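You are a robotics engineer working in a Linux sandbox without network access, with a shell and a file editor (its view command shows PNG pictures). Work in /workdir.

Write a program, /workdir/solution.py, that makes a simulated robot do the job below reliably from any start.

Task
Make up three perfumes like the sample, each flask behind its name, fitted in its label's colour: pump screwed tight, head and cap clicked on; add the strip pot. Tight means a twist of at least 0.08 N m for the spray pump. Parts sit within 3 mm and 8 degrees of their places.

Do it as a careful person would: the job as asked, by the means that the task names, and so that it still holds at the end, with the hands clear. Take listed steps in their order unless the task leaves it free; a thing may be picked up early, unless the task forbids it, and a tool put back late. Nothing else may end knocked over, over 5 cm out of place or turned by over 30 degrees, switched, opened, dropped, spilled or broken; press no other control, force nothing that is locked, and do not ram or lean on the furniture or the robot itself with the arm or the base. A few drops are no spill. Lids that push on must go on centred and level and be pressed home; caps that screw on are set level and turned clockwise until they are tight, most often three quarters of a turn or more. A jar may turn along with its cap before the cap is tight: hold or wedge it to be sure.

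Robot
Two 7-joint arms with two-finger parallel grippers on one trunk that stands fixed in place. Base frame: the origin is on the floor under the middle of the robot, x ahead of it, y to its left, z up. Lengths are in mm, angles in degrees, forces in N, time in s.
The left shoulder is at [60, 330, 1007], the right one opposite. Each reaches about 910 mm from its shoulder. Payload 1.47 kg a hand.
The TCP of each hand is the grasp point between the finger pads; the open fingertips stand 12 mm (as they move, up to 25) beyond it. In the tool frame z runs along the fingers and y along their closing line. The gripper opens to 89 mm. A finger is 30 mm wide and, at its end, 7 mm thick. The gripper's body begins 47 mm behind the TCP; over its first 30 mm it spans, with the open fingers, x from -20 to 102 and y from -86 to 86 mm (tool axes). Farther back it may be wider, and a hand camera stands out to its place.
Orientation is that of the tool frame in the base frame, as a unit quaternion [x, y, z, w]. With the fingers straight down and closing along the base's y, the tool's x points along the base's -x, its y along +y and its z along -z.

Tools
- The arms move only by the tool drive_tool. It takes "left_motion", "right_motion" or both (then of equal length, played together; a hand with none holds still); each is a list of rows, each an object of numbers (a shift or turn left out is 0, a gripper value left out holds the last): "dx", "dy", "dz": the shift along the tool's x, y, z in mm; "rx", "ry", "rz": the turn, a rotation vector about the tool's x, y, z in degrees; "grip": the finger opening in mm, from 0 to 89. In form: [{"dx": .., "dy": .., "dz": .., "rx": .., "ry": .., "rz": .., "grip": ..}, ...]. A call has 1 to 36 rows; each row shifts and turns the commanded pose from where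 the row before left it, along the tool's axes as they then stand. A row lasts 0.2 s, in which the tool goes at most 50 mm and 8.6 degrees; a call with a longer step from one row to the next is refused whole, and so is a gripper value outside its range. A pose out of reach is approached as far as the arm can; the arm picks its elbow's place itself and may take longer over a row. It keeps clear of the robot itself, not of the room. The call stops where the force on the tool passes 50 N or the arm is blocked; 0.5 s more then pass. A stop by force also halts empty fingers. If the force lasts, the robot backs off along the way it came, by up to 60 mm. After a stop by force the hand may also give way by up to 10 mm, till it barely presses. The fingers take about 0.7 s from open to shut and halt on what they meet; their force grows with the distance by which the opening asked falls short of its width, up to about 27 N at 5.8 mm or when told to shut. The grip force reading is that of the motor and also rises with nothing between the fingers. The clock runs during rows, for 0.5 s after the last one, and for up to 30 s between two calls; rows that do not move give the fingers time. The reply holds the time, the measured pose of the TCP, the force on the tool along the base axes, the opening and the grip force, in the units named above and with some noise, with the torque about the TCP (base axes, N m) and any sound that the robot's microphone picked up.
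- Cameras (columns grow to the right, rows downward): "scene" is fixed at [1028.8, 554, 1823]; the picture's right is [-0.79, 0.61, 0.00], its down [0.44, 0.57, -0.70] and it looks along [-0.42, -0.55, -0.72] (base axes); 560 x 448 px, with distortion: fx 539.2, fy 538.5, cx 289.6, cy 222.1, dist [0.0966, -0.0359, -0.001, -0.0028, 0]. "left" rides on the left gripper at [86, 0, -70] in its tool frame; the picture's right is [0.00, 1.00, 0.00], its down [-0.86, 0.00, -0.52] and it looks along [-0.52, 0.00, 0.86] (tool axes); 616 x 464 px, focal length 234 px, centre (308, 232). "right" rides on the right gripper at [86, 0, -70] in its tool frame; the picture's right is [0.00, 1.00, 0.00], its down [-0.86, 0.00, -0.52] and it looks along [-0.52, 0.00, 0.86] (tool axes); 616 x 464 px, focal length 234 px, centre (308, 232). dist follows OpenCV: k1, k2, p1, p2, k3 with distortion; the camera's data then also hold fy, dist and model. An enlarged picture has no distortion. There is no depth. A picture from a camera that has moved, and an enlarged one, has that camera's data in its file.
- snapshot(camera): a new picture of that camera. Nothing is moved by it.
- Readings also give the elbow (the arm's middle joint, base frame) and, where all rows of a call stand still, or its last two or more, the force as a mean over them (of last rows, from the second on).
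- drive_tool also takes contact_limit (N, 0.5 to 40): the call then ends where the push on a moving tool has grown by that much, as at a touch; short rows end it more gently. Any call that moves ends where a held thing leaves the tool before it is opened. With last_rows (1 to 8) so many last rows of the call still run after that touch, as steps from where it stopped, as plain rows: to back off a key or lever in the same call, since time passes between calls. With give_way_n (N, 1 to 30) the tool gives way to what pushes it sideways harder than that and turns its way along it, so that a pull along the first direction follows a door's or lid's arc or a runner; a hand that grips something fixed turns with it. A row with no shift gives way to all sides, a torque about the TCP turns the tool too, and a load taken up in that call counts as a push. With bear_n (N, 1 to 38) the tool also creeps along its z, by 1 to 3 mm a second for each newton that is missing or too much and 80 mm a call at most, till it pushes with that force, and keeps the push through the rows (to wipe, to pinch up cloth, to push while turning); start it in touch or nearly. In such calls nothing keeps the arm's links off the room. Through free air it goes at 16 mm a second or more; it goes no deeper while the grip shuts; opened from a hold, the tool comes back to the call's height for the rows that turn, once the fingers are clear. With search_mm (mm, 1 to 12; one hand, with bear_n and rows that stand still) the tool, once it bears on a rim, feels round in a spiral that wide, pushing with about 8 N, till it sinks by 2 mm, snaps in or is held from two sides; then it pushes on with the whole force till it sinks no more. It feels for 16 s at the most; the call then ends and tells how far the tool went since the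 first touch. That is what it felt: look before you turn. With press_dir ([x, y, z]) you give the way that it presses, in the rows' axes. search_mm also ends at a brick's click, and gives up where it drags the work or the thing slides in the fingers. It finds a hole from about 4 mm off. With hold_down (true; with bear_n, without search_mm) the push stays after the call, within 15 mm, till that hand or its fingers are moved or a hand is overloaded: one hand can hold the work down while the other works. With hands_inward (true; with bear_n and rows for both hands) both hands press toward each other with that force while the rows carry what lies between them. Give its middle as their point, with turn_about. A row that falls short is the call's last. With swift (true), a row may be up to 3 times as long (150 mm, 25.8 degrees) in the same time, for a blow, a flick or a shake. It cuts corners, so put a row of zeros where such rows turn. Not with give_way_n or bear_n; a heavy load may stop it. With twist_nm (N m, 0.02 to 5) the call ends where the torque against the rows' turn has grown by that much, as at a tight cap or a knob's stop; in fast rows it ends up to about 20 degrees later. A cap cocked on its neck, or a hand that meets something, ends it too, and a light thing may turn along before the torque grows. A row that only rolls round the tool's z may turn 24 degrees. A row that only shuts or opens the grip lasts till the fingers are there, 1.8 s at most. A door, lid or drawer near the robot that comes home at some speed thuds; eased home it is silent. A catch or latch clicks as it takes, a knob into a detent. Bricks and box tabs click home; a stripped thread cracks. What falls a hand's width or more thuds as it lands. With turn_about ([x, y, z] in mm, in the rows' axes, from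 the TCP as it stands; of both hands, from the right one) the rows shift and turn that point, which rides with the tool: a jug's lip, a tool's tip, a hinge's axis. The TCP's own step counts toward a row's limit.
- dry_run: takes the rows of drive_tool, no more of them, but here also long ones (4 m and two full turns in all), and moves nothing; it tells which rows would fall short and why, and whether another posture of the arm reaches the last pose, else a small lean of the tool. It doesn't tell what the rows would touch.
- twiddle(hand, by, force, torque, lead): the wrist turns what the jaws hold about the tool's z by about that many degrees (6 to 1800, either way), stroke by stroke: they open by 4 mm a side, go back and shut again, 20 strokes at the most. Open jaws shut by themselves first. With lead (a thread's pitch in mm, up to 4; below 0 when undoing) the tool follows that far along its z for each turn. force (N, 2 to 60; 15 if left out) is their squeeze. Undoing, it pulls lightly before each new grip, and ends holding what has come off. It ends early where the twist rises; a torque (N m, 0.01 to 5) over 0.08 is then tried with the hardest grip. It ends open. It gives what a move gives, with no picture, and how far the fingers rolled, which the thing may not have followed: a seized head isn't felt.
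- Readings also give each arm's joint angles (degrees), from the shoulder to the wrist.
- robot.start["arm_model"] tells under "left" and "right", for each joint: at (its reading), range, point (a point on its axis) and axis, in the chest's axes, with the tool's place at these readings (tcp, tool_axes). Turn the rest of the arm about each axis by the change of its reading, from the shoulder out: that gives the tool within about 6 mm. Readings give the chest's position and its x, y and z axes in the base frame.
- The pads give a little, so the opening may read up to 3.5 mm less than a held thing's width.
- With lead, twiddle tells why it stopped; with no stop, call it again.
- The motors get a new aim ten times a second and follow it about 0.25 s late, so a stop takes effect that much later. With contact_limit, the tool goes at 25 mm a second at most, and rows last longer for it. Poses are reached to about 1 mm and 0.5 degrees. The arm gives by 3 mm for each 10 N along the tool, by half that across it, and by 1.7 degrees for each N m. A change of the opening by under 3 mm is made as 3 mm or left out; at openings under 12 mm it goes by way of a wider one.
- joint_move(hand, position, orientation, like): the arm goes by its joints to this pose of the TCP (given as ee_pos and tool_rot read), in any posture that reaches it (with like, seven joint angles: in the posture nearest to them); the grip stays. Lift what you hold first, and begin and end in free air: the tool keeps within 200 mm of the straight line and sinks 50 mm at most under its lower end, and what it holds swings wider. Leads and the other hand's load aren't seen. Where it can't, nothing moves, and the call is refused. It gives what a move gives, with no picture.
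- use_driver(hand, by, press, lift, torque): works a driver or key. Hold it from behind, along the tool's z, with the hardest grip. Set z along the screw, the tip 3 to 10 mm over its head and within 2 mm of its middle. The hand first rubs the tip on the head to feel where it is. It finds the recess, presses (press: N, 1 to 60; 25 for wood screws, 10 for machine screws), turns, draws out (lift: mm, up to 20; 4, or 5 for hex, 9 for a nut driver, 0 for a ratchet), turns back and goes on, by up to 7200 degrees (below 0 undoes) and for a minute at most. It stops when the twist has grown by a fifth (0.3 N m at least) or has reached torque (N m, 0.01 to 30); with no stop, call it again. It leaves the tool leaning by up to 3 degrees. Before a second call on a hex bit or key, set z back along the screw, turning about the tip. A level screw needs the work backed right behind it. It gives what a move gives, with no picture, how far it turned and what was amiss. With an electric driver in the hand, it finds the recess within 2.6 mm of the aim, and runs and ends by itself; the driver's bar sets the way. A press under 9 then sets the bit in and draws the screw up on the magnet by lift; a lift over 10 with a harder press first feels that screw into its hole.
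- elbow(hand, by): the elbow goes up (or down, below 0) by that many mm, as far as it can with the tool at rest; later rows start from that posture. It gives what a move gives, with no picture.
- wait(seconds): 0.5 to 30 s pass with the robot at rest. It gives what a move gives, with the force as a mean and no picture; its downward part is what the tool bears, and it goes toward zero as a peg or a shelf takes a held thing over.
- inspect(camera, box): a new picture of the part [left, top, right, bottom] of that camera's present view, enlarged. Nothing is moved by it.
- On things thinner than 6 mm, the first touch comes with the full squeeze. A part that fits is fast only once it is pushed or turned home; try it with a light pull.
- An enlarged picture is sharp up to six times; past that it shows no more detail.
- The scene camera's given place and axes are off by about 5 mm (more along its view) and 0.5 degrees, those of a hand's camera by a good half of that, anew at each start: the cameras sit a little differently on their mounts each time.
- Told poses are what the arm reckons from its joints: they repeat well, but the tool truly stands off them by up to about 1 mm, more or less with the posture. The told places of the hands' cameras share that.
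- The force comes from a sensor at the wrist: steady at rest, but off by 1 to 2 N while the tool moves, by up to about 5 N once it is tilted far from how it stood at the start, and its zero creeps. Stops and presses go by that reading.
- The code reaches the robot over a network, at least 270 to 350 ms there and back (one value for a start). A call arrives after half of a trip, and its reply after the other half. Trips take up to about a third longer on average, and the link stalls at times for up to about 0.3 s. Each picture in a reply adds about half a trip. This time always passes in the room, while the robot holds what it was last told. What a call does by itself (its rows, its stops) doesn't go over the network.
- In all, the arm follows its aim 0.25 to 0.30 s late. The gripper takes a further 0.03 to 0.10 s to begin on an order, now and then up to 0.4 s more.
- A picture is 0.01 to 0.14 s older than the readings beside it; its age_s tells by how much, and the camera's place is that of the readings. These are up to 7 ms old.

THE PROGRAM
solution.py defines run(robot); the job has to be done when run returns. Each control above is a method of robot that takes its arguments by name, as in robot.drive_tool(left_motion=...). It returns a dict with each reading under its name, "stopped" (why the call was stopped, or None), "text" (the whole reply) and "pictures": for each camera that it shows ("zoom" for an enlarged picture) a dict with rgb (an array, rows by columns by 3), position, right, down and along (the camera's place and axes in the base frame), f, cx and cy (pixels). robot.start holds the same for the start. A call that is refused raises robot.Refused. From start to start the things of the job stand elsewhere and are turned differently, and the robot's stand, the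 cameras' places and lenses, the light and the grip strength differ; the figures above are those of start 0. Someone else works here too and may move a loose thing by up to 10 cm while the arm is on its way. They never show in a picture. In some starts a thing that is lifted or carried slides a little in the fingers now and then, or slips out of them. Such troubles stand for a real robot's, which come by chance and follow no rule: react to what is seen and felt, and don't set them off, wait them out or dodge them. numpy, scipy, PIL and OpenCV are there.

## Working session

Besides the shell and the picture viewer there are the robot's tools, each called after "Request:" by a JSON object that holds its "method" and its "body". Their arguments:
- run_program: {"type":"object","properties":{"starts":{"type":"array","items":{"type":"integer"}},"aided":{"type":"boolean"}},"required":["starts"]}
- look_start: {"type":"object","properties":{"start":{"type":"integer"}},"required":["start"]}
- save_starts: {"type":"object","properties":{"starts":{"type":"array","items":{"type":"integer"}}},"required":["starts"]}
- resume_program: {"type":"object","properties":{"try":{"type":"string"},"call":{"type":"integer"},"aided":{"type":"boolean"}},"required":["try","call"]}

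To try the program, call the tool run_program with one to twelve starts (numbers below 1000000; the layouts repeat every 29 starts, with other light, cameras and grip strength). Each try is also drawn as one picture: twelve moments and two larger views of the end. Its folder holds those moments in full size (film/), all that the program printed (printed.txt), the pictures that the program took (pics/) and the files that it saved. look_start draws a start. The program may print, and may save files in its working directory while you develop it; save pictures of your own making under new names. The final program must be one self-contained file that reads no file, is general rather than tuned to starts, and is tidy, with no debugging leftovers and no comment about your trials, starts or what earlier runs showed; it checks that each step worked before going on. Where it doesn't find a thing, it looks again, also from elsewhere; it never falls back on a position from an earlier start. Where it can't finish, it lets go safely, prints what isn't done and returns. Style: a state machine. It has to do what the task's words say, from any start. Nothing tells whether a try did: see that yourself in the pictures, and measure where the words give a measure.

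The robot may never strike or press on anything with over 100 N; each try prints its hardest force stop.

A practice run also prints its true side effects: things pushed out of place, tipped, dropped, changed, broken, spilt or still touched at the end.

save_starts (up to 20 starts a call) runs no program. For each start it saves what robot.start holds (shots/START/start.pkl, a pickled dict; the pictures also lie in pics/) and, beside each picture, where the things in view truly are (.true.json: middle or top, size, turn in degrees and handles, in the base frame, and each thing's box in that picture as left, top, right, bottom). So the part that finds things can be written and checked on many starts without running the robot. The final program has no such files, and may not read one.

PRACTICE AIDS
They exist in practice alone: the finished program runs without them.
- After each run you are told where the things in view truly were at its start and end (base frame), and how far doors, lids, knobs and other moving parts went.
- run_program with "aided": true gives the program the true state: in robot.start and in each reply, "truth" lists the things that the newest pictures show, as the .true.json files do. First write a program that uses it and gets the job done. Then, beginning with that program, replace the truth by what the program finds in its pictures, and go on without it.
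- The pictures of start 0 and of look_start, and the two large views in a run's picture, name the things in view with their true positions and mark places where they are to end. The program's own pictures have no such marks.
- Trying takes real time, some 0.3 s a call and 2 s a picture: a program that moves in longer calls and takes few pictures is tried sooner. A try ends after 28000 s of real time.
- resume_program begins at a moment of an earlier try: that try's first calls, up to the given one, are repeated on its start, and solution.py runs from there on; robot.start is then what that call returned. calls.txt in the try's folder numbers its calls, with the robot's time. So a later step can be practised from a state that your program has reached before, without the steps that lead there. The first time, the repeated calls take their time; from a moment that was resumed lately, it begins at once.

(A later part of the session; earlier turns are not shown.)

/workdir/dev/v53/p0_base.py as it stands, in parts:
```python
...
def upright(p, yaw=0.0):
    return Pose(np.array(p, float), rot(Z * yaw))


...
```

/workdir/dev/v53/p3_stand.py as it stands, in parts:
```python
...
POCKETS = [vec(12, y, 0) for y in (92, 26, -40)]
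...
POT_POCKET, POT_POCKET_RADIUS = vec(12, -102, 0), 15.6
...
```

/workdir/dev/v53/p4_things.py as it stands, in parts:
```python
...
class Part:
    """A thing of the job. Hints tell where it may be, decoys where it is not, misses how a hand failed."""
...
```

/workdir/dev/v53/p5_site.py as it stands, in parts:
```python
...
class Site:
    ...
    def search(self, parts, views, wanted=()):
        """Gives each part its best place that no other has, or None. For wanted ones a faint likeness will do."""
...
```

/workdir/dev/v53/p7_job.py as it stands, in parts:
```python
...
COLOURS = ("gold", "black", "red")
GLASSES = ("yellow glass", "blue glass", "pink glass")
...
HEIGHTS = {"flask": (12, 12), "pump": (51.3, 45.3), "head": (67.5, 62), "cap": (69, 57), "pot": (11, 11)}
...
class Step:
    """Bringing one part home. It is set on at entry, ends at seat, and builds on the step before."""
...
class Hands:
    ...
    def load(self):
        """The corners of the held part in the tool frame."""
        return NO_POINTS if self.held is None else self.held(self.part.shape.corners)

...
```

```bash
cd /workdir/dev; sed -n 340,660p p7_job.py
```

```text
        self.step.tries += 1
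        self.part = self.step.part
        return State.LOOK if self.part.pose else State.SCAN

    def look(self):
        """Takes a close look at the part: where exactly it is, and which way round."""
        part = self.part
        if not self.face(part.pose.p, Z, part):
            part.pose, part.decoys = None, part.decoys + [part.pose.p]
            raise Trouble(f"no camera gets to the {part.name}")
        self.views = [self.close_up(part, part.pose)]
        if part.kind in ("head", "cap") and not self.step.placed:
            part.pose = self.site.stance_at(part, self.views, part.pose)
        if part.kind in ("head", "cap") and not part.standing:
            for axis in (part.pose.R[:, 2], -part.pose.R[:, 2]):
                if self.face(part.pose.p + axis * part.shape.half[2], unit(axis + Z), part):
                    self.views.append(self.close_up(part, part.pose))
        score, pose = self.site.settle(part, self.views, part.pose)
        note("look", part, score, pose.p - part.pose.p, pose)
        placed = part is self.step.part and self.step.placed
        if 0.25 < score < 0.93 and (part.misses or self.step.tries > 1) and not (placed and self.step.before):
            score, pose = self.look_around(pose)
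        # On its flask, a part is seen against another of the same colour.
        if score < (0.3 if placed else 0.5 if self.step.tries > 2 else 0.55):
            print(f"look: the {part.name} is not where it was seen")
            part.pose, part.decoys = None, part.decoys + [part.pose.p]
            return State.SCAN
        part.pose = part.right_way_round(self.views, pose)
        return self.step.finishing() if part is self.step.part and self.step.placed else State.PLAN

    def look_around(self, pose):
        """The part's likeness and pose as seen from several sides: after a fall it may lean on something."""
        part = self.part
        for side in (Y, -Y, -X):
            if len(self.views) < 4 and self.face(pose.p, unit(side + Z), part):
                self.views.append(self.close_up(part, pose))
        resting, leaning = self.site.settle(part, self.views, pose), self.site.leaning(part, self.views, pose.p)
        note("around", part, len(self.views), resting[0], leaning[0], leaning[1].p, angle_between(leaning[1].R[:, 2], Z), resting[1], leaning[1])
        return leaning if leaning[0] > resting[0] + 0.04 else resting

    # -- moving a part

    def plan(self):
        """Chooses the arm and the grasp; where there is none, this part or one in its way is moved aside."""
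        part, step = self.part, self.step
        room, plans = Room(self.site, part), []
        if part is step.part:
            plans += plan_moves(room, self.arms, part, step.seat if step.clicks else step.entry)[:12]
        if part is not step.part or step.tries > 2:
            plans += plan_aside(room, self.arms, part, step.part.pose.p)[:8]
        for plan in plans:
            self.use(plan.arm)
            pick, put = plan.start @ plan.grasp, plan.goal @ plan.grasp
            onward = self.way(room, pick, put, [plan.width], plan.grasp.inverse()(part.shape.corners))
            if self.approach(plan.arm, [pick, *onward], plan.opening):
                self.move = plan
                part.misses += [pick.R, put.R]
                note("plan", part, plans.index(plan), plan)
                return State.PICK
        print(f"plan: there is no way to take the {part.name} now")
        loose = [other.part for other in self.steps if other is not step and other.part.pose and not other.placed]
        near = best_first([(gap if gap < 90 else np.inf, other) for other in loose
                           for gap in [np.linalg.norm(other.pose.p - step.part.pose.p)]])
        if part is step.part and step.tries > 1 and near:
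            self.part = near[(step.tries - 2) % len(near)]
            return State.LOOK
        return State.CHOOSE

    def still_there(self, pose):
        """Checks in a new picture, unless it is hidden there, that the part has not moved."""
        part, view = self.part, self.close_up(self.part, pose)
        score, seen = self.site.settle(part, [view], pose)
        note("there", part, score, seen.p - pose.p, part.in_sight(view, pose), pose)
        if part.in_sight(view, pose) > 0.7 and (score < 0.3 or np.linalg.norm(seen.p - pose.p) > 6):
            raise Trouble(f"the {part.name} is not where it was seen")
        return view

    def pick(self):
        """Goes down around the part, looking before and after, and takes hold of it."""
        arm, part, plan = self.arm, self.part, self.move
        yaw_play = 0.001 if part.shape.round and part.standing else 5
        views = self.views + [self.still_there(plan.start)]
        start = part.fitted(views, plan.start, vec(3, 3, 0.2, 0.2, 0.2, yaw_play), (1.5, 1))
        if arm.feel(start @ plan.grasp, TOUCH + 1, step=4.5):
            raise Trouble(f"the hand met something beside the {part.name}")
        self.still_there(start)
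        width = arm.grip(0)
        note("grip", part, width, plan.width)
        if not -4 < width - plan.width < 2:
            raise Trouble(f"the {part.name} is not between the fingers")
        held, planned = arm.pose.inverse() @ start, plan.grasp.inverse()
        pitch = rotvec(held.R @ planned.R.T)[1]
        self.held = Pose(vec(held.p[0], planned.p[1], held.p[2]), rot(Y * pitch) @ planned.R)
        part.pose, part.decoys, part.hints = None, [], []
        return State.CARRY

    def holding(self):
        return self.held is not None and -5 < self.arm.opening - self.move.width < 3

    def goal(self):
        """The hand's pose at which the held part is set down or set on."""
        goal = self.move.goal
        if self.move.final:
            goal = Pose(self.step.entry.p + self.arm.bias, goal.R)
        return goal @ self.held.inverse()

    def carry(self):
        if not self.reach(self.hover(self.goal(), self.arm.opening)):
            raise Trouble(f"there is no way for the {self.part.name}")
        return State.SET

    def set(self):
        """Lowers the part till it touches; where it does not go in, tries again a little aside.

        A pump that has reached the neck stays there meanwhile: its thread may catch and bring the flask along.
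        """
        arm, part = self.arm, self.part
        arm.clicked = at_neck = False
        if self.move.final:
            part.hints = [self.step.entry, self.step.seat]
        for attempt in range(14):
            goal = self.goal().shifted(rot(Z * 137.5 * attempt) @ X * 0.9 * math.sqrt(attempt))
            over = raised(goal, arm.aim.p[2] + 1) if at_neck else self.hover(goal, arm.opening)
            if attempt and not arm.can_follow([over, goal]):
                break
            arm.go(over)
            touched = arm.feel(goal.shifted(-20 * Z), TOUCH)
            if not self.holding():
                raise Trouble(f"the {part.name} has left the fingers")
            note("set", part, round(float(angle_between(goal.R[:, 2], -Z))), arm.pose.p - goal.p)
            if not touched:
                break
            near = arm.pose.p[2] - goal.p[2] < 8
            if near and (not self.move.final or self.engages(goal.p[2], attempt)):
                return State.RELEASE
            at_neck = near and part.kind == "pump"
            if not at_neck:
                self.lift()
                if part.kind == "pump":
                    self.sight_tube()
        for flask in self.step.below[:1]:
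            flask.done = False
        raise Trouble(f"the {part.name} does not go to its place")

    def sight_tube(self):
        """Looks how the pump is tilted between the pads, since its tube has missed."""
        arm, start, views = self.arm, self.arm.aim, []
        for back in (100, 50, 0):
            arm.go(start.shifted(vec(-back, 0, 15)))
            views.append(arm.look_at(arm.pose(self.held.p), 45))
        note("swivel", self.part, self.held, 0)
        self.held = self.part.tilted_in_grip(views, self.held)
        note("sighted", self.held.R[:, 2] * 57.3)

    def engages(self, level, attempt):
        """Presses a fitting on that has touched; tells if it is on far enough to let go of it."""
        arm, step = self.arm, self.step
        if step.clicks:
            arm.press(PRESS_IN_GRIP, level - step.travel - 1.5)
            note("pressed", self.part, arm.clicked, arm.pose.p[2] - level)
            return arm.clicked or level - arm.pose.p[2] > 0.35 * step.travel
        if self.part.kind != "pump":
            return True
        for _ in range(2):
            if arm.pose.p[2] - level > 2:
                arm.press(TOUCH + 2, level + 1)
                note("nudged", self.part, arm.pose.p[2] - level)
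        return arm.pose.p[2] - level < (3 if attempt < 8 else 5.5)

    def release(self):
        """Lets go of the part and lifts the hand clear."""
        self.part.pose, self.part.misses, self.held = self.move.goal, [], None
        self.step.turned = 0.0
        self.arm.grip(self.move.opening)
        self.lift()
        if not self.move.final:
            return State.CHOOSE
        self.step.fast = self.step.clicks and self.arm.clicked
        return self.step.finishing()

    # -- making a part fast

    def screw(self):
        """Turns the pump clockwise, stroke by stroke, till two strokes in a row meet the twist."""
        part, step = self.part, self.step
        width = 2 * part.shape.half[0]
        opening, part.pose = width + 2 * FINGER_PLAY, step.seat

        def hand(turn, turned):
            height = max(step.travel - turned * THREAD_PITCH / 360, 0)
            return upright(step.seat.p + arm.bias + Z * height, -turn) @ first.shifted(-step.seat.p)

        for arm, first, sweep in plan_stroke(Room(self.site, part), self.arms, part)[:40:4]:
            if self.approach(arm, [hand(0, 0), hand(sweep / 2, math.inf), hand(sweep, math.inf)], opening):
                break
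        else:
            raise Trouble(f"no hand can turn the {part.name}")
        turns, tight = np.linspace(0, sweep, math.ceil(sweep / 8) + 1), 0
        stopped = arm.feel(hand(0, step.turned), TOUCH + 1, step=4.5)
        while tight < 2:
            if stopped or abs(arm.grip(0) - width) > 3:
                part.pose = None
                raise Trouble(f"the {part.name} is not between the fingers")
            stopped = arm.follow([hand(t, step.turned + t) for t in np.maximum(turns, 4)], twist_nm=TIGHT_TWIST)
            turn = (heading(first.R[:, 1]) - heading(arm.pose.R[:, 1]) + 20) % 360 - 20
            step.turned += turn
            note("stroke", part, turn, step.turned, stopped, arm.read("moment"), arm.read("contact_force"))
            tight = tight + 1 if stopped and "torque" in stopped and (not tight or turn < 40) else 0
            arm.grip(opening)
            if step.turned > 2000 * step.tries:
                raise Trouble(f"the {part.name} does not get tight")
            back = [hand(t, step.turned) for t in turns[::-1] if t < max(turn, 0) + 4]
            stopped = tight < 2 and arm.follow(back)
        step.fast = step.turned * THREAD_PITCH / 360 > step.travel / 2
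        self.lift()
        if not step.fast:
            raise Trouble(f"the {part.name} jams before it is down")
        return State.CHECK

    def push(self):
        """Presses the head or the cap home from above, with shut fingers."""
        part, step = self.part, self.step
        for arm, pose in plan_push(Room(self.site, part), self.arms, step.seat(Z * part.shape.half[2]))[:40:4]:
            home = pose.shifted(arm.bias)
            if self.approach(arm, [home.shifted(6 * Z), home], 0.0):
                break
        else:
            raise Trouble(f"no hand can press on the {part.name}")
        arm.grip(0)
        arm.clicked = False
        touched = arm.feel(home.shifted(-5.5 * Z), TOUCH)
        if not arm.clicked and (not touched or arm.pose.p[2] < home.p[2] - 4):
            part.pose = None
            raise Trouble(f"the {part.name} is not on its flask")
        load, height = arm.press(PRESS_FROM_TOP, home.p[2] - 4)
        self.lift()
        note("pushed", part, arm.clicked, load, height - home.p[2])
        step.fast = arm.clicked or load > PRESS_FROM_TOP - 4 and abs(height - home.p[2]) < 2
        if not step.fast:
            raise Trouble(f"the {part.name} did not click")
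        return State.CHECK

    # -- checking

    def is_home(self, step):
        """Looks whether a part is at its seat."""
        part, seat = step.part, step.seat.shifted(self.arm.bias)
        view = self.close_up(part, seat)
        seen = part.fitted([view], seat, vec(2, 2, 1, 1, 1, 2), (2.5, 1.5, 1))
        score = part.likeness([view], seen)[0]
        note("check", part, score, seen.p - seat.p)
        return score > 0.3 and np.linalg.norm(seen.p - seat.p) < 4

    def confirm(self, step):
        """Books the step as done if its part is at home: a pump or a head as felt, the others as seen."""
        step.done = (step.part.kind in ("pump", "head") or self.is_home(step)
                     or self.face(step.seat.p, Z, step.part) and self.is_home(step))
        step.part.pose = step.seat if step.done else None
        step.fast &= step.done
        if not step.done:
            print(f"check: the {step.part.name} is not at its place")
        return step.done

    def check(self):
        return State.CHOOSE if self.confirm(self.step) else State.SCAN

    def inspect(self):
        """Looks once more at the top part of each perfume and at the pot."""
        self.inspections += 1
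        tops = [step for step in self.steps if step.done and step.part.kind in ("cap", "pot")]
        if self.inspections > 3 or not self.face(self.site.stand(50 * Z), Z):
            return State.FINISH
        return State.FINISH if all([self.confirm(step) for step in tops]) else State.SCAN

    # -- ending

    def let_go(self):
        """Puts down what the working hand holds and lifts it clear."""
        arm = self.arm
        arm.aim = arm.pose
        if self.holding():
            # The part may have slid in the fingers, so it is carried with room to spare below it.
            held, self.held = self.held, self.held.shifted(-25 * arm.pose.R[2])
            self.lift()
            for goal in plan_rest(Room(self.site), arm, self.part, held, self.move.width)[:8]:
                if self.reach(self.hover(goal, arm.opening)):
                    break
            arm.feel(arm.aim.shifted(Z * (TABLE_Z - arm.aim.p[2])), TOUCH)
            self.part.pose = arm.pose @ held
        self.held = None
        if arm.read("grip_force") > 5:
            arm.grip(min(arm.opening + 2 * FINGER_PLAY, OPEN))
        arm.go(raised(self.hover(arm.aim, arm.opening), min(arm.aim.p[2] + 30, 900)), step=15)

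    def recover(self):
        if not self.steps:
            return State.SURVEY if self.scans < 4 else State.FINISH
        if self.held is not None and not self.holding():
            # A part that has slipped keeps its turn, since it may now lie in the way of the others.
            self.step.tries -= 1
        self.let_go()
        return State.SCAN if self.scans < MAX_SCANS else State.FINISH

    def finish(self):
        """Takes the hands away and tells what is not done."""
        try:
            if self.steps:
                self.let_go()
            self.park()
        except (Trouble, self.robot.Refused) as trouble:
            print(f"finish: {trouble}")
        undone = [step.part.name for step in self.steps if not step.done] if self.steps else ["the whole job"]
        print("not done: " + ", ".join(undone) if undone else "done: three perfumes and the strip pot are on the stand")
        return State.END


def run(robot):
    Job(robot).run()
```

```bash
cd /workdir; ls runs | tail -14; d=$(ls -d runs/056*312*); echo $d; cat $d/printed.txt; wc -l $d/calls.txt; tail -150 $d/calls.txt | cut -c1-200 | head -80; ls $d/pics | tail -20
```

```text
055_start283
055_start284
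056_start289
056_start290
056_start291
056_start292
056_start293
056_start295
056_start297
056_start298
056_start299
056_start312
056_start313
056_start314
runs/056_start312
plan: there is no way to take the strip pot now
plan: there is no way to take the strip pot now
plan: there is no way to take the strip pot now
plan: there is no way to take the strip pot now
plan: there is no way to take the strip pot now
plan: there is no way to take the strip pot now
plan: there is no way to take the strip pot now
plan: there is no way to take the strip pot now
plan: there is no way to take the strip pot now
plan: there is no way to take the strip pot now
plan: there is no way to take the strip pot now
plan: there is no way to take the strip pot now
plan: there is no way to take the strip pot now
not done: strip pot
915 runs/056_start312/calls.txt
766 1271.0 s dry_run
767 1271.5 s dry_run
768 1271.9 s dry_run
769 1272.3 s dry_run
770 1272.6 s dry_run
771 1273.0 s dry_run
772 1273.3 s dry_run
773 1273.7 s dry_run
774 1274.1 s dry_run
775 1274.4 s dry_run
776 1274.8 s dry_run
777 1275.1 s dry_run
778 1275.5 s dry_run
779 1275.8 s dry_run
780 1276.2 s dry_run
781 1276.5 s dry_run
782 1277.0 s dry_run
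783 1278.0 s drive_tool
784 1278.4 s inspect
785 1287.8 s dry_run
786 1288.2 s dry_run
787 1288.5 s dry_run
788 1288.8 s dry_run
789 1289.2 s dry_run
790 1289.6 s dry_run
791 1290.0 s dry_run
792 1290.3 s dry_run
793 1290.7 s dry_run
794 1291.1 s dry_run
795 1291.4 s dry_run
796 1291.8 s dry_run
797 1292.2 s dry_run
798 1292.5 s dry_run
799 1292.9 s dry_run
800 1293.2 s dry_run
801 1293.8 s dry_run
802 1294.9 s drive_tool
803 1295.3 s inspect
804 1304.2 s dry_run
805 1304.5 s dry_run
806 1304.9 s dry_run
807 1305.3 s dry_run
808 1305.7 s dry_run
809 1306.0 s dry_run
810 1306.4 s dry_run
811 1306.8 s dry_run
812 1307.2 s dry_run
813 1307.6 s dry_run
814 1307.9 s dry_run
815 1308.3 s dry_run
816 1308.7 s dry_run
817 1309.0 s dry_run
818 1309.4 s dry_run
819 1309.8 s dry_run
820 1310.3 s dry_run
821 1311.3 s drive_tool
822 1311.7 s inspect
823 1321.1 s dry_run
824 1321.5 s dry_run
825 1321.8 s dry_run
826 1322.2 s dry_run
827 1322.6 s dry_run
828 1323.0 s dry_run
829 1323.3 s dry_run
830 1323.7 s dry_run
831 1324.0 s dry_run
832 1324.4 s dry_run
833 1324.8 s dry_run
834 1325.2 s dry_run
835 1325.5 s dry_run
836 1325.9 s dry_run
837 1326.3 s dry_run
838 1326.7 s dry_run
839 1327.2 s dry_run
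840 1328.3 s drive_tool
841 1328.6 s inspect
842 1338.0 s dry_run
843 1338.3 s dry_run
844 1338.7 s dry_run
845 1339.1 s dry_run
823_zoom.json
823_zoom.png
842_zoom.json
842_zoom.png
861_zoom.json
861_zoom.png
880_zoom.json
880_zoom.png
900_zoom.json
900_zoom.png
919_zoom.json
919_zoom.png
938_zoom.json
938_zoom.png
969_zoom.json
969_zoom.png
970_zoom.json
970_zoom.png
971_zoom.json
971_zoom.png
```

```bash
cd /workdir/dev; cat build.sh final.sh dbg.py potdrop.py peek3.py no.py
```

```text
#!/bin/bash
cd /workdir/dev; cat p[0-9]*.py "$@" > ../solution.py; python3 -m py_compile ../solution.py
#!/bin/sh
# the tidy build: modules without the logging lines
cd /workdir/dev && cat p[0-9]*.py | grep -v '^ *note(' > ../solution.py

import pickle, time, traceback
LOG=[]; NOTES=[]; CALLS=[]
class Spy:
    def __init__(s,robot):
        s.r=robot; s.start=robot.start; s.Refused=robot.Refused; s.last=robot.start; s.n=0
    def __getattr__(s,name):
        def call(**kw):
            s.n+=1
            r=getattr(s.r,name)(**kw)
            if 'time_s' in r and 'left_ee_pos' in r: s.last=r
            read={k:v for k,v in s.last.items() if k not in('pictures','text','truth','arm_model')}
            extra=' | '.join(l for l in r['text'].split('\n') if not l.startswith(('left','right','chest','time_s')))
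            if name=='dry_run': extra=r['text']
            CALLS.append(dict(n=s.n,name=name,kw={k:(len(v) if 'motion' in k else v) for k,v in kw.items()},read=read,extra=extra[:400],state=STATE[0],
                aims={a.name:(a.aim.p,a.aim.R) for a in JOB[0].arms} if JOB else None))
            if r.get('pictures'):
                pic=dict(list(r['pictures'].values())[0]); pic['jpg']=cv2.imencode('.jpg',pic.pop('rgb')[...,::-1],[cv2.IMWRITE_JPEG_QUALITY,97,cv2.IMWRITE_JPEG_SAMPLING_FACTOR,cv2.IMWRITE_JPEG_SAMPLING_FACTOR_444])[1]
                a=[a for a in JOB[0].arms if a.name==kw.get('camera')]
                LOG.append(dict(n=s.n,tag=STATE[0],hand=kw.get('camera'),pic=pic,truth=r.get('truth'),read=read))
            return r
        return call
STATE=['']; JOB=[]
def plain(v):
    if isinstance(v,Pose): return ('pose',v.p,v.R)
    if isinstance(v,Part): return v.name
    if isinstance(v,Plan):
        f=lambda h:'%d/%d'%(angle_between(h.R[:,2],-Z),v.arm.roll(h))
        return '%s%.1f %s>%s w%d%s'%(v.arm.name[0],v.cost,f(v.start@v.grasp),f(v.goal@v.grasp),v.width,'' if v.final else ' REST')
    return v
def note(*a):
    NOTES.append((JOB[0].robot.n,len(LOG)-1)+tuple(plain(v) for v in a))
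def run(robot):
    job=Job(Spy(robot)); JOB.append(job)
    for st in State:
        f=getattr(job,st.name.lower(),None)
        if f:
            def g(f=f,st=st):
                STATE[0]=st.name.lower()+' '+(job.part.name if job.part else '')
                try: return f()
                except (Trouble,robot.Refused) as e:
                    note('TROUBLE',st.name,str(e)); print('[%d]'%job.robot.n,end=' '); raise
            setattr(job,st.name.lower(),g)
    if 'inject' in globals(): inject(job)
    try: job.run()
    except Exception: print(traceback.format_exc()[-900:])
    print('calls',job.robot.n,'t',job.readings['time_s'],'cpu %.0f'%time.process_time())
    s=job.site
    pickle.dump(dict(log=LOG,notes=NOTES,calls=CALLS,cal={a.name:(a.mount,a.white,a.bias) for a in job.arms},
        site=s and dict(stand=plain(s.stand),board=plain(s.board),parts=[(p.kind,p.paint,p.name,plain(p.pose)) for p in s.parts])),open('log.pkl','wb'))
def inject(job):
    # only the pot; it is dropped early in its first two carries
    import random
    rng=random.Random(int(abs(job.readings['left_ee_pos'][0]*10+job.readings['right_ee_pos'][1]*1000))); left=[2]
    g=job.list_steps
    def list_steps(views):
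        g(views); job.steps=job.steps[-1:]
    job.list_steps=list_steps
    for arm in job.arms:
        def follow(poses,opening=None,arm=arm,f=arm.follow,**kw):
            if STATE[0].startswith('carry') and job.held is not None and len(poses)>3 and left[0]:
                left[0]-=1
                n=rng.randrange(2,min(len(poses),7)); rows=arm.rows(poses[:n+2]); rows[n-1]['grip']=min(arm.opening+12,88.)
                arm.drive(rows); arm.grip(0); arm.aim=arm.pose
                note('INJECTED',job.part.name,n,len(poses),(poses[n-1]@job.held).p.round()); return 'injected'
            return f(poses,opening,**kw)
        arm.follow=follow
def run(robot):
    f=lambda r:print(' | '.join(l for l in r['text'].split('\n') if not l.startswith(('chest','right')) and 'elbow' not in l)[:900])
    f(robot.start)
    f(robot.drive_tool(left_motion=[dict(grip=29.6)]))
import sys,pickle,glob,numpy as np
# nt.py run start [filters]: print notes
def fmt(v):
    if isinstance(v,tuple): return ''
    if isinstance(v,np.ndarray): return '['+' '.join('%.1f'%x if abs(v).max()>0.6 else '%.2f'%x for x in v)+']'
    if isinstance(v,(float,np.floating)): return '%.2f'%v
    return str(v)[:70]
for d in sorted(glob.glob('/workdir/runs/%s_start%s'%(sys.argv[1],sys.argv[2]))):
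    L=pickle.load(open(d+'/log.pkl','rb')); print('==',d[-8:])
    for n in L['notes']:
        s='%d/%d '%n[:2]+' '.join(fmt(v) for v in n[2:])
        if len(sys.argv)<4 or any(f in s for f in sys.argv[3:]): print(s)
```

```bash
cd /workdir; d=runs/056_start312; grep -n -v "dry_run" $d/calls.txt | sed -n '500,600p' | cut -d: -f2 | tr '\n' ';' | cut -c1-2500; echo; ls $d $d/film; cat $d/pics/823_zoom.json
```

```text
606 1097.2 s drive_tool;607 1098.2 s drive_tool;608 1099.3 s drive_tool;609 1100.4 s drive_tool;610 1101.7 s drive_tool;611 1102.0 s inspect;613 1104.8 s drive_tool;614 1105.2 s inspect;616 1111.2 s drive_tool;618 1115.4 s drive_tool;619 1116.5 s drive_tool;620 1116.8 s inspect;623 1127.4 s drive_tool;624 1127.7 s inspect;625 1133.7 s drive_tool;626 1134.0 s inspect;627 1135.6 s drive_tool;629 1139.8 s drive_tool;630 1140.9 s drive_tool;631 1143.3 s drive_tool;632 1144.6 s drive_tool;633 1146.1 s drive_tool;635 1148.5 s drive_tool;636 1148.8 s inspect;638 1152.0 s drive_tool;639 1152.3 s inspect;641 1158.3 s drive_tool;642 1158.7 s inspect;644 1163.3 s drive_tool;645 1163.6 s inspect;669 1177.6 s drive_tool;670 1178.0 s inspect;688 1194.3 s drive_tool;689 1194.7 s inspect;707 1211.2 s drive_tool;708 1211.5 s inspect;726 1227.8 s drive_tool;727 1228.1 s inspect;745 1244.3 s drive_tool;746 1244.7 s inspect;764 1261.1 s drive_tool;765 1261.5 s inspect;783 1278.0 s drive_tool;784 1278.4 s inspect;802 1294.9 s drive_tool;803 1295.3 s inspect;821 1311.3 s drive_tool;822 1311.7 s inspect;840 1328.3 s drive_tool;841 1328.6 s inspect;859 1345.0 s drive_tool;860 1345.4 s inspect;878 1362.0 s drive_tool;879 1362.4 s inspect;905 1385.4 s drive_tool;907 1391.4 s drive_tool;908 1392.4 s drive_tool;909 1392.8 s inspect;910 1393.4 s inspect;911 1394.0 s inspect;912 1395.6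 s drive_tool;913 1396.7 s drive_tool;915 1401.9 s drive_tool;

runs/056_start312:
calls.txt
film
film.png
pics
printed.txt
solution.py

runs/056_start312/film:
00_0s.png
01_35s.png
02_85s.png
03_154s.png
04_220s.png
05_348s.png
06_480s.png
07_738s.png
08_864s.png
09_1012s.png
10_1254s.png
11_1402s.png
{"position": [648.7, -293.1, 1009.8], "right": [-0.4409, -0.8976, -0.0018], "down": [-0.8975, 0.4407, 0.0211], "along": [-0.0182, 0.011, -0.9998], "f": 723.3, "cx": 308.0, "cy": 247.5, "age_s": 0.032}
```

```bash
cd /workdir/dev; cat > peek3.py <<'E'
def run(robot):
    f=lambda r:print(' | '.join(l for l in r['text'].split('\n') if not l.startswith(('chest',)))[:1500])
    f(robot.start)
    f(robot.wait(seconds=0.5))
E
./build.sh peek3.py
```

```text
(no output)
```

```bash
cd /workdir/dev; cat > potlast.py <<'E'
def inject(job):
    # resumed run: all but the pot is done
    def list_steps(views):
        site=job.site
        flasks = [Part("flask", glass, f"{glass} flask") for glass in GLASSES]
        fittings = [Part(kind, colour, f"{colour} {kind}") for kind in ("pump", "head", "cap") for colour in COLOURS]
        pot = Part("pot", "pink", "strip pot"); sample=Part("sample", "green glass", "sample")
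        site.parts = [*flasks, *fittings, pot, sample]
        site.search([pot,sample], views)
        stacks=[(POCKETS[k],[flasks[k]]+[p for p in fittings if p.paint==COLOURS[k]]) for k in range(3)]
        for pocket, parts in stacks + [(POT_POCKET, [pot])]:
            step = None
            for part in parts:
                step = Step(part, *(site.stand @ upright(pocket + Z * z) for z in HEIGHTS[part.kind]), before=step)
                job.steps.append(step)
                if part is not pot: step.done=step.fast=True; part.pose=step.seat
        job.inspections=5
    job.list_steps=list_steps
    print({k:v for k,v in job.readings.items() if 'joint' in k or 'ee_pos' in k})
E
./build.sh dbg.py potlast.py
```

```text
(no output)
```

Request:
{"method": "resume_program", "body": {"try": "056_start312", "call": 645, "aided": true}}

```text
start 312: the program ran to its end; ended at 1326 s after 91 calls; force stops 0; side effects: none; picture: runs/057_start312/film.png
truly, at the start (base frame, mm): iris flask middle [716.0, 140.0, 799.0], turned -75.0 degrees; cedar flask middle [767.0, 136.0, 799.0], turned 74.0 degrees; rose flask middle [633.0, 134.0, 799.0], turned 6.0 degrees; strip pot middle [734.0, -425.0, 775.0], turned 2.0 degrees; spray pump middle [783.0, -240.0, 805.0], turned -90.0 degrees; spray head middle [637.0, -305.0, 774.0], turned -90.0 degrees; flask cap middle [774.0, 232.0, 782.0], turned 116.0 degrees; spray pump middle [647.0, -240.0, 805.0], turned -90.0 degrees; spray head middle [687.0, -305.0, 774.0], turned -90.0 degrees; flask cap middle [698.0, 235.0, 782.0], turned 158.0 degrees; spray pump middle [715.0, -240.0, 805.0], turned -90.0 degrees; spray head middle [737.0, -285.0, 774.0], turned 41.0 degrees; flask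 cap middle [646.0, 218.0, 786.0], turned -90.0 degrees
truly, at the end (base frame, mm): iris flask middle [706.0, 41.0, 807.0], turned -90.0 degrees; cedar flask middle [706.0, -25.0, 807.0], turned 90.0 degrees; rose flask middle [705.0, -90.0, 807.0], turned 90.0 degrees; strip pot middle [704.0, -153.0, 817.0], turned -168.0 degrees; spray pump middle [706.0, 41.0, 819.0], turned -89.0 degrees; spray head middle [706.0, 41.0, 852.0], turned -115.0 degrees; flask cap middle [706.0, 41.0, 847.0], turned 100.0 degrees; spray pump middle [706.0, -25.0, 819.0], turned -49.0 degrees; flask cap middle [706.0, -25.0, 847.0], turned 79.0 degrees; spray pump middle [705.0, -90.0, 819.0], turned 23.0 degrees; flask cap middle [705.0, -90.0, 847.0], turned -47.0 degrees
truly, parts that move: palette lid turns from 0 (shut) to 115 (open) degrees: -0 at the start, -0 to -0 on the way, -0 at the end; right bench drawer slides from 0 (shut) to 280 (open) mm: 0 at the start, 0 to 0 on the way, 0 at the end; left bench drawer slides from 0 (shut) to 280 (open) mm: 0 at the start, 0 to 0 on the way, 0 at the end
{'left_ee_pos': [339.6, 470.2, 1078.5], 'left_joint angles': [8.4, -36.7, -24.6, 127.6, -14.3, 86.5, -11.2], 'right_ee_pos': [471.2, -285.7, 833.6], 'right_joint angles': [67.8, 14.8, -32.5, 149.5, 87.5, -27.5, -28.0]}
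done: three perfumes and the strip pot are on the stand
calls 91 t 1325.5 cpu 33
```

```bash
cd /workdir/dev; cat > t68.py <<'E'
import pickle,glob,numpy as np,sys
S=pickle.load(open(glob.glob('/workdir/shots/*/start.pkl')[0],'rb'))
print(S['arm_model']['right']['range'])
n=0
for d in sorted(glob.glob('/workdir/runs/0[345]*/log.pkl')):
    try: L=pickle.load(open(d,'rb'))
    except Exception as e: continue
    n+=1
    for h in ('left','right'):
        J=np.array([c['read'][h+'_joint angles'] for c in L['calls']])
        bad=np.where(J[:,5]<5)[0]
        if len(bad):
            segs=np.split(bad,np.where(np.diff(bad)>1)[0]+1)
            print(d[14:-8],h,[(int(s[0]+1),len(s),L['calls'][s[0]]['state'],int(J[s,5].min()),int(abs(J[s,4]).max())) for s in segs][:5])
print(n)
E
python3 t68.py
```

```text
[[-175.0, 175.0], [-116.0, 118.0], [-175.0, 175.0], [-3.0, 181.0], [-175.0, 175.0], [-95.0, 178.0], [-175.0, 175.0]]
035_start34 right [(205, 7, 'carry pink glass flask', -3, 20)]
035_start35 left [(627, 3, 'look red head', -9, 27)]
036_start252 left [(453, 6, 'plan black cap', -4, 51)]
036_start260 left [(1068, 3, 'look red head', 3, 29)]
036_start260 right [(887, 3, 'look red head', -6, 32)]
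039_start243 right [(299, 1, 'set gold pump', 2, 0), (303, 1, 'set gold pump', 1, 0), (307, 1, 'set gold pump', 1, 0), (311, 1, 'set gold pump', 1, 0), (315, 1, 'set gold pump', 1, 1)]
039_start248 right [(544, 4, 'set red pump', 0, 50), (551, 4, 'set red pump', 0, 51), (558, 5, 'set red pump', 0, 50), (566, 4, 'set red pump', 0, 49), (573, 5, 'set red pump', 0, 51)]
039_start254 right [(363, 1, 'set black pump', 3, 13), (367, 1, 'set black pump', 2, 13), (371, 1, 'set black pump', 2, 13), (375, 1, 'set black pump', 3, 12), (379, 1, 'set black pump', 2, 12)]
040_start260 left [(220, 1, 'carry black pump', 0, 41)]
042_start263 left [(92, 4, 'pick blue glass flask', 4, 5)]
043_start200 left [(249, 8, 'carry blue glass flask', -5, 38)]
043_start200 right [(166, 1, 'look blue glass flask', 4, 10)]
043_start202 right [(712, 31, 'look strip pot', -89, 148)]
043_start203 right [(667, 3, 'look strip pot', -9, 17)]
043_start205 left [(139, 4, 'pick blue glass flask', 4, 16), (1222, 3, 'look strip pot', 0, 24)]
043_start206 left [(532, 3, 'look gold pump', -2, 2)]
043_start209 left [(561, 3, 'look red pump', 1, 84), (629, 3, 'look red pump', -9, 19)]
043_start209 right [(485, 98, 'look pink glass flask', -93, 154)]
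044_start203 right [(448, 4, 'look black pump', -6, 2)]
044_start205 left [(886, 3, 'look strip pot', 3, 27)]
044_start267 left [(276, 58, 'carry blue glass flask', -5, 14), (413, 7, 'carry blue glass flask', -2, 57)]
044_start267 right [(165, 3, 'look blue glass flask', 4, 11)]
044_start268 right [(586, 15, 'look black pump', -91, 174)]
044_start270 left [(713, 3, 'look black pump', -4, 28)]
044_start270 right [(282, 7, 'carry yellow glass flask', -10, 30), (668, 11, 'look black pump', -94, 142)]
055_start260 right [(121, 3, 'look strip pot', -5, 40), (178, 3, 'look strip pot', -4, 27)]
055_start271 right [(202, 3, 'look strip pot', -5, 44)]
057_start312 right [(1, 43, 'survey ', -90, 148)]
145
```

```bash
cd /workdir; d=runs/056_start291; cat $d/printed.txt; ls $d/pics/*.png | wc -l; cat mont.py; cat dev/lv.py; python3 - <<'E'
import json,glob
for f in sorted(glob.glob('/workdir/runs/056_start291/pics/*.json'),key=lambda f:int(f.split('/')[-1].split('_')[0])):
    j=json.load(open(f)); print(f.split('/')[-1][:-5],[round(v) for v in j['position']],round(j['f']),end=' ; ')
E
```

```text
look: the black pump is not where it was seen
look: the black pump is not where it was seen
look: the black pump is not where it was seen
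look: the black pump is not where it was seen
look: the black pump is not where it was seen
look: the black pump is not where it was seen
look: the black pump is not where it was seen
look: the black pump is not where it was seen
look: the black pump is not where it was seen
done: three perfumes and the strip pot are on the stand
182
import sys,cv2,numpy as np
out=sys.argv[1]; cols=int(sys.argv[2]); fs=sys.argv[3:]
ims=[cv2.imread(f) for f in fs]
h=max(i.shape[0] for i in ims); w=max(i.shape[1] for i in ims)
ims=[cv2.putText(cv2.copyMakeBorder(i,0,h-i.shape[0],0,w-i.shape[1],0),f.split('/')[-1],(4,14),0,0.5,(0,255,255),1) for i,f in zip(ims,fs)]
while len(ims)%cols: ims.append(np.zeros_like(ims[0]))
cv2.imwrite(out,np.vstack([np.hstack(ims[i:i+cols]) for i in range(0,len(ims),cols)]))
from off import *
# helpers for executor logs
def rl(run,s):
    L=pickle.load(open(glob.glob('/workdir/runs/%s_start%s/log.pkl'%(run,s))[0],'rb'))
    if L['site']:
        for h in('left','right'):
            vs=[lview(L,i) for i,e in enumerate(L['log'][:19]) if i and e['hand']==h and e['tag'].startswith('survey')]
            m,w,b=L['cal'][h]; L['cal'][h]=(m,white_of(vs,Pose(*L['site']['board'][1:])),b)
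    return L
def lsite(L):
    s=L['site']; site=Site(Pose(*s['stand'][1:]),Pose(*s['board'][1:])); return site
def lview(L,i,site=None):
    e=L['log'][i]; pic=dict(e['pic']); pic['rgb']=cv2.imdecode(pic['jpg'],1)[...,::-1].copy()
    m,w,b=L['cal'][e['hand']]; v=mkview(dict(e,pic=pic),m,w); v.tag=e['tag']; v.truth=e['truth']; v.hand=e['hand']; v.i=i
    v.hide_behind(site.tops if site else []); return v
def lpart(L,name):
    k,p,n,_=[q for q in L['site']['parts'] if q[2]==name][0]; return Part(k,p,n)
def label(im,t): return cv2.putText(np.ascontiguousarray(im),t,(4,18),0,0.6,(255,255,0),2)
def dots(im,v,part,pose,col=(0,255,0),top=False):
    for piece,pts,t in part.outline(v,pose,0.8,top):
        for q in v.project(pose(pts)): cv2.circle(im,(int(q[0]+.5),int(q[1]+.5)),1,col,-1)
    return im
if __name__=='__main__':
    ims=[]
    for a in sys.argv[3:]:
        r,s,sel=a.split(':'); L=rl(r,s)
        for i in sel.split(','):
            v=lview(L,int(i)); ims.append(label(np.clip(v.rgb*1.25,0,255).astype(np.uint8),'%s/%s %s'%(s,i,v.tag)))
    sheet(ims,int(sys.argv[1]),float(sys.argv[2]))
000_left [324, 212, 1134] 234 ; 000_scene [921, 450, 1575] 380 ; 000_right [309, -549, 1146] 234 ; 007_zoom [581, 102, 1119] 234 ; 011_zoom [641, 32, 995] 310 ; 014_zoom [617, 110, 1002] 310 ; 018_zoom [562, 4, 1003] 310 ; 022_zoom [644, 32, 994] 310 ; 026_zoom [641, 27, 994] 310 ; 029_zoom [607, 135, 1066] 374 ; 033_zoom [606, 306, 1066] 374 ; 036_zoom [517, 234, 1067] 374 ; 040_zoom [705, 219, 1066] 374 ; 046_zoom [639, -22, 995] 310 ; 050_zoom [560, 4, 1004] 310 ; 053_zoom [616, -104, 1004] 310 ; 057_zoom [644, -24, 995] 310 ; 061_zoom [641, -17, 996] 310 ; 064_zoom [606, -126, 1068] 374 ; 068_zoom [607, -296, 1068] 374 ; 071_zoom [516, -225, 1068] 374 ; 075_zoom [702, -211, 1069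] 374 ; 082_zoom [597, 191, 1017] 969 ; 086_zoom [664, 199, 941] 731 ; 089_zoom [665, 199, 895] 524 ; 098_zoom [724, -40, 951] 742 ; 102_zoom [737, 188, 1020] 980 ; 106_zoom [801, 166, 944] 746 ; 109_zoom [801, 164, 904] 567 ; 118_zoom [724, 26, 951] 738 ; 121_zoom [648, 195, 1018] 977 ; 126_zoom [687, 117, 927] 713 ; 128_zoom [686, 117, 886] 542 ; 137_zoom [740, 92, 934] 709 ; 143_zoom [731, -192, 1048] 791 ; 147_zoom [775, -149, 969] 554 ; 150_zoom [774, -149, 943] 454 ; 215_zoom [594, -159, 1004] 791 ; 220_zoom [611, -49, 903] 606 ; 222_zoom [612, -49, 859] 480 ; 234_zoom [663, -190, 1048] 714 ; 238_zoom [744, -217, 942] 534 ; 240_zoom [744, -217, 915] 439 ; 299_zoom [615, -400, 997] 718 ; 302_zoom [615, -192, 976] 679 ; 305_zoom [616, -556, 931] 563 ; 308_zoom [456, -397, 931] 642 ; 311_zoom [608, -176, 1068] 374 ; 318_zoom [608, -346, 1069] 374 ; 321_zoom [519, -275, 1069] 374 ; 324_zoom [705, -260, 1069] 374 ; 329_zoom [610, 86, 1067] 374 ; 332_zoom [609, 256, 1067] 374 ; 335_zoom [519, 186, 1067] 374 ; 339_zoom [707, 171, 1066] 374 ; 343_zoom [842, 448, 991] 780 ; 346_zoom [632, 166, 1068] 374 ; 349_zoom [632, 336, 1067] 374 ; 352_zoom [542, 266, 1067] 374 ; 355_zoom [729, 251, 1067] 374 ; 361_zoom [632, -94, 1070] 374 ; 364_zoom [632, -266, 1068] 374 ; 367_zoom [542, -196, 1069] 374 ; 370_zoom [729, -180, 1069] 374 ; 377_zoom [882, 367, 992] 704 ; 380_zoom [800, 595, 1002] 724 ; 383_zoom [766, 196, 936] 676 ; 389_zoom [771, 370, 930] 522 ; 392_zoom [562, 122, 1067] 374 ; 396_zoom [561, 292, 1068] 374 ; 399_zoom [471, 222, 1067] 374 ; 402_zoom [658, 208, 1068] 374 ; 408_zoom [560, -138, 1066] 374 ; 414_zoom [560, -307, 1068] 374 ; 417_zoom [470, -237, 1068] 374 ; 420_zoom [657, -222, 1068] 374 ; 424_zoom [646, -106, 1025] 822 ; 427_zoom [642, -153, 1067] 374 ; 430_zoom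 [642, -323, 1068] 374 ; 433_zoom [552, -253, 1067] 374 ; 436_zoom [739, -238, 1068] 374 ; 441_zoom [643, 106, 1066] 374 ; 444_zoom [644, 276, 1066] 374 ; 448_zoom [554, 207, 1067] 374 ; 451_zoom [742, 191, 1065] 374 ; 454_zoom [847, 438, 992] 814 ; 457_zoom [594, 174, 1066] 374 ; 460_zoom [595, 344, 1066] 374 ; 463_zoom [504, 274, 1066] 374 ; 466_zoom [691, 258, 1065] 374 ; 471_zoom [593, -84, 1067] 374 ; 476_zoom [592, -257, 1068] 374 ; 479_zoom [502, -187, 1068] 374 ; 482_zoom [688, -173, 1068] 374 ; 487_zoom [855, 426, 994] 780 ; 490_zoom [722, 652, 1006] 875 ; 493_zoom [749, 235, 953] 717 ; 500_zoom [693, 431, 930] 514 ; 503_zoom [583, 91, 1068] 374 ; 506_zoom [584, 261, 1068] 374 ; 509_zoom [494, 191, 1067] 374 ; 512_zoom [681, 175, 1068] 374 ; 517_zoom [583, -171, 1068] 374 ; 524_zoom [585, -338, 1068] 374 ; 527_zoom [495, -268, 1067] 374 ; 530_zoom [681, -254, 1068] 374 ; 535_zoom [859, 440, 996] 796 ; 539_zoom [724, 655, 1008] 889 ; 542_zoom [754, 238, 954] 723 ; 549_zoom [698, 436, 929] 502 ; 552_zoom [649, 146, 1067] 374 ; 555_zoom [648, 316, 1067] 374 ; 558_zoom [558, 246, 1068] 374 ; 561_zoom [745, 231, 1067] 374 ; 566_zoom [647, -114, 1067] 374 ; 569_zoom [648, -284, 1067] 374 ; 572_zoom [557, -214, 1067] 374 ; 575_zoom [744, -199, 1068] 374 ; 579_zoom [564, -111, 1067] 374 ; 583_zoom [562, -283, 1068] 374 ; 586_zoom [473, -213, 1068] 374 ; 589_zoom [659, -198, 1069] 374 ; 594_zoom [564, 148, 1068] 374 ; 597_zoom [563, 318, 1067] 374 ; 600_zoom [474, 248, 1067] 374 ; 603_zoom [661, 234, 1067] 374 ; 606_zoom [837, 451, 990] 778 ; 609_zoom [624, 89, 1067] 374 ; 612_zoom [623, 260, 1068] 374 ; 616_zoom [534, 190, 1068] 374 ; 619_zoom [721, 176, 1067] 374 ; 625_zoom [623, -171, 1068] 374 ; 628_zoom [624, -342, 1068] 374 ; 631_zoom [534, -272, 1069] 374 ; 634_zoom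 [719, -257, 1069] 374 ; 639_zoom [860, 459, 991] 703 ; 642_zoom [620, 173, 1069] 374 ; 645_zoom [620, 342, 1068] 374 ; 649_zoom [529, 273, 1067] 374 ; 652_zoom [716, 258, 1068] 374 ; 657_zoom [617, -88, 1067] 374 ; 663_zoom [618, -258, 1068] 374 ; 666_zoom [528, -187, 1068] 374 ; 669_zoom [715, -172, 1068] 374 ; 672_zoom [614, -395, 995] 791 ; 675_zoom [615, -191, 976] 676 ; 678_zoom [613, -555, 929] 554 ; 682_zoom [454, -396, 929] 634 ; 686_zoom [721, -397, 876] 542 ; 688_zoom [721, -397, 846] 448 ; 745_zoom [586, -255, 999] 1398 ; 752_zoom [619, -207, 918] 1409 ; 754_zoom [620, -206, 894] 1262 ; 772_zoom [650, -241, 1000] 1398 ; 776_zoom [648, -319, 907] 1391 ; 778_zoom [648, -318, 883] 1263 ; 795_zoom [686, -256, 1000] 1398 ; 800_zoom [679, -170, 888] 1409 ; 802_zoom [680, -170, 865] 1200 ; 823_zoom [601, 258, 1006] 1356 ; 826_zoom [655, 418, 948] 1083 ; 829_zoom [505, 108, 941] 954 ; 833_zoom [662, 351, 875] 912 ; 835_zoom [662, 351, 838] 746 ; 854_zoom [604, -67, 1007] 952 ; 857_zoom [665, 269, 1010] 1409 ; 861_zoom [683, 201, 926] 977 ; 863_zoom [683, 201, 892] 769 ; 892_zoom [654, -61, 972] 952 ; 895_zoom [736, 268, 1010] 1356 ; 899_zoom [801, 288, 925] 977 ; 901_zoom [800, 287, 892] 759 ; 931_zoom [654, 5, 973] 960 ; 936_zoom [646, -306, 1018] 692 ; 940_zoom [725, -266, 926] 507 ; 942_zoom [724, -266, 895] 416 ; 950_zoom [696, -31, 935] 504 ; 953_zoom [642, -1, 1064] 1036 ; 954_zoom [641, -1, 1064] 1247 ; 955_zoom [641, -1, 1064] 1359 ; 956_zoom [641, -1, 1064] 857 ; 959_zoom [653, -102, 1027] 727 ; 
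```

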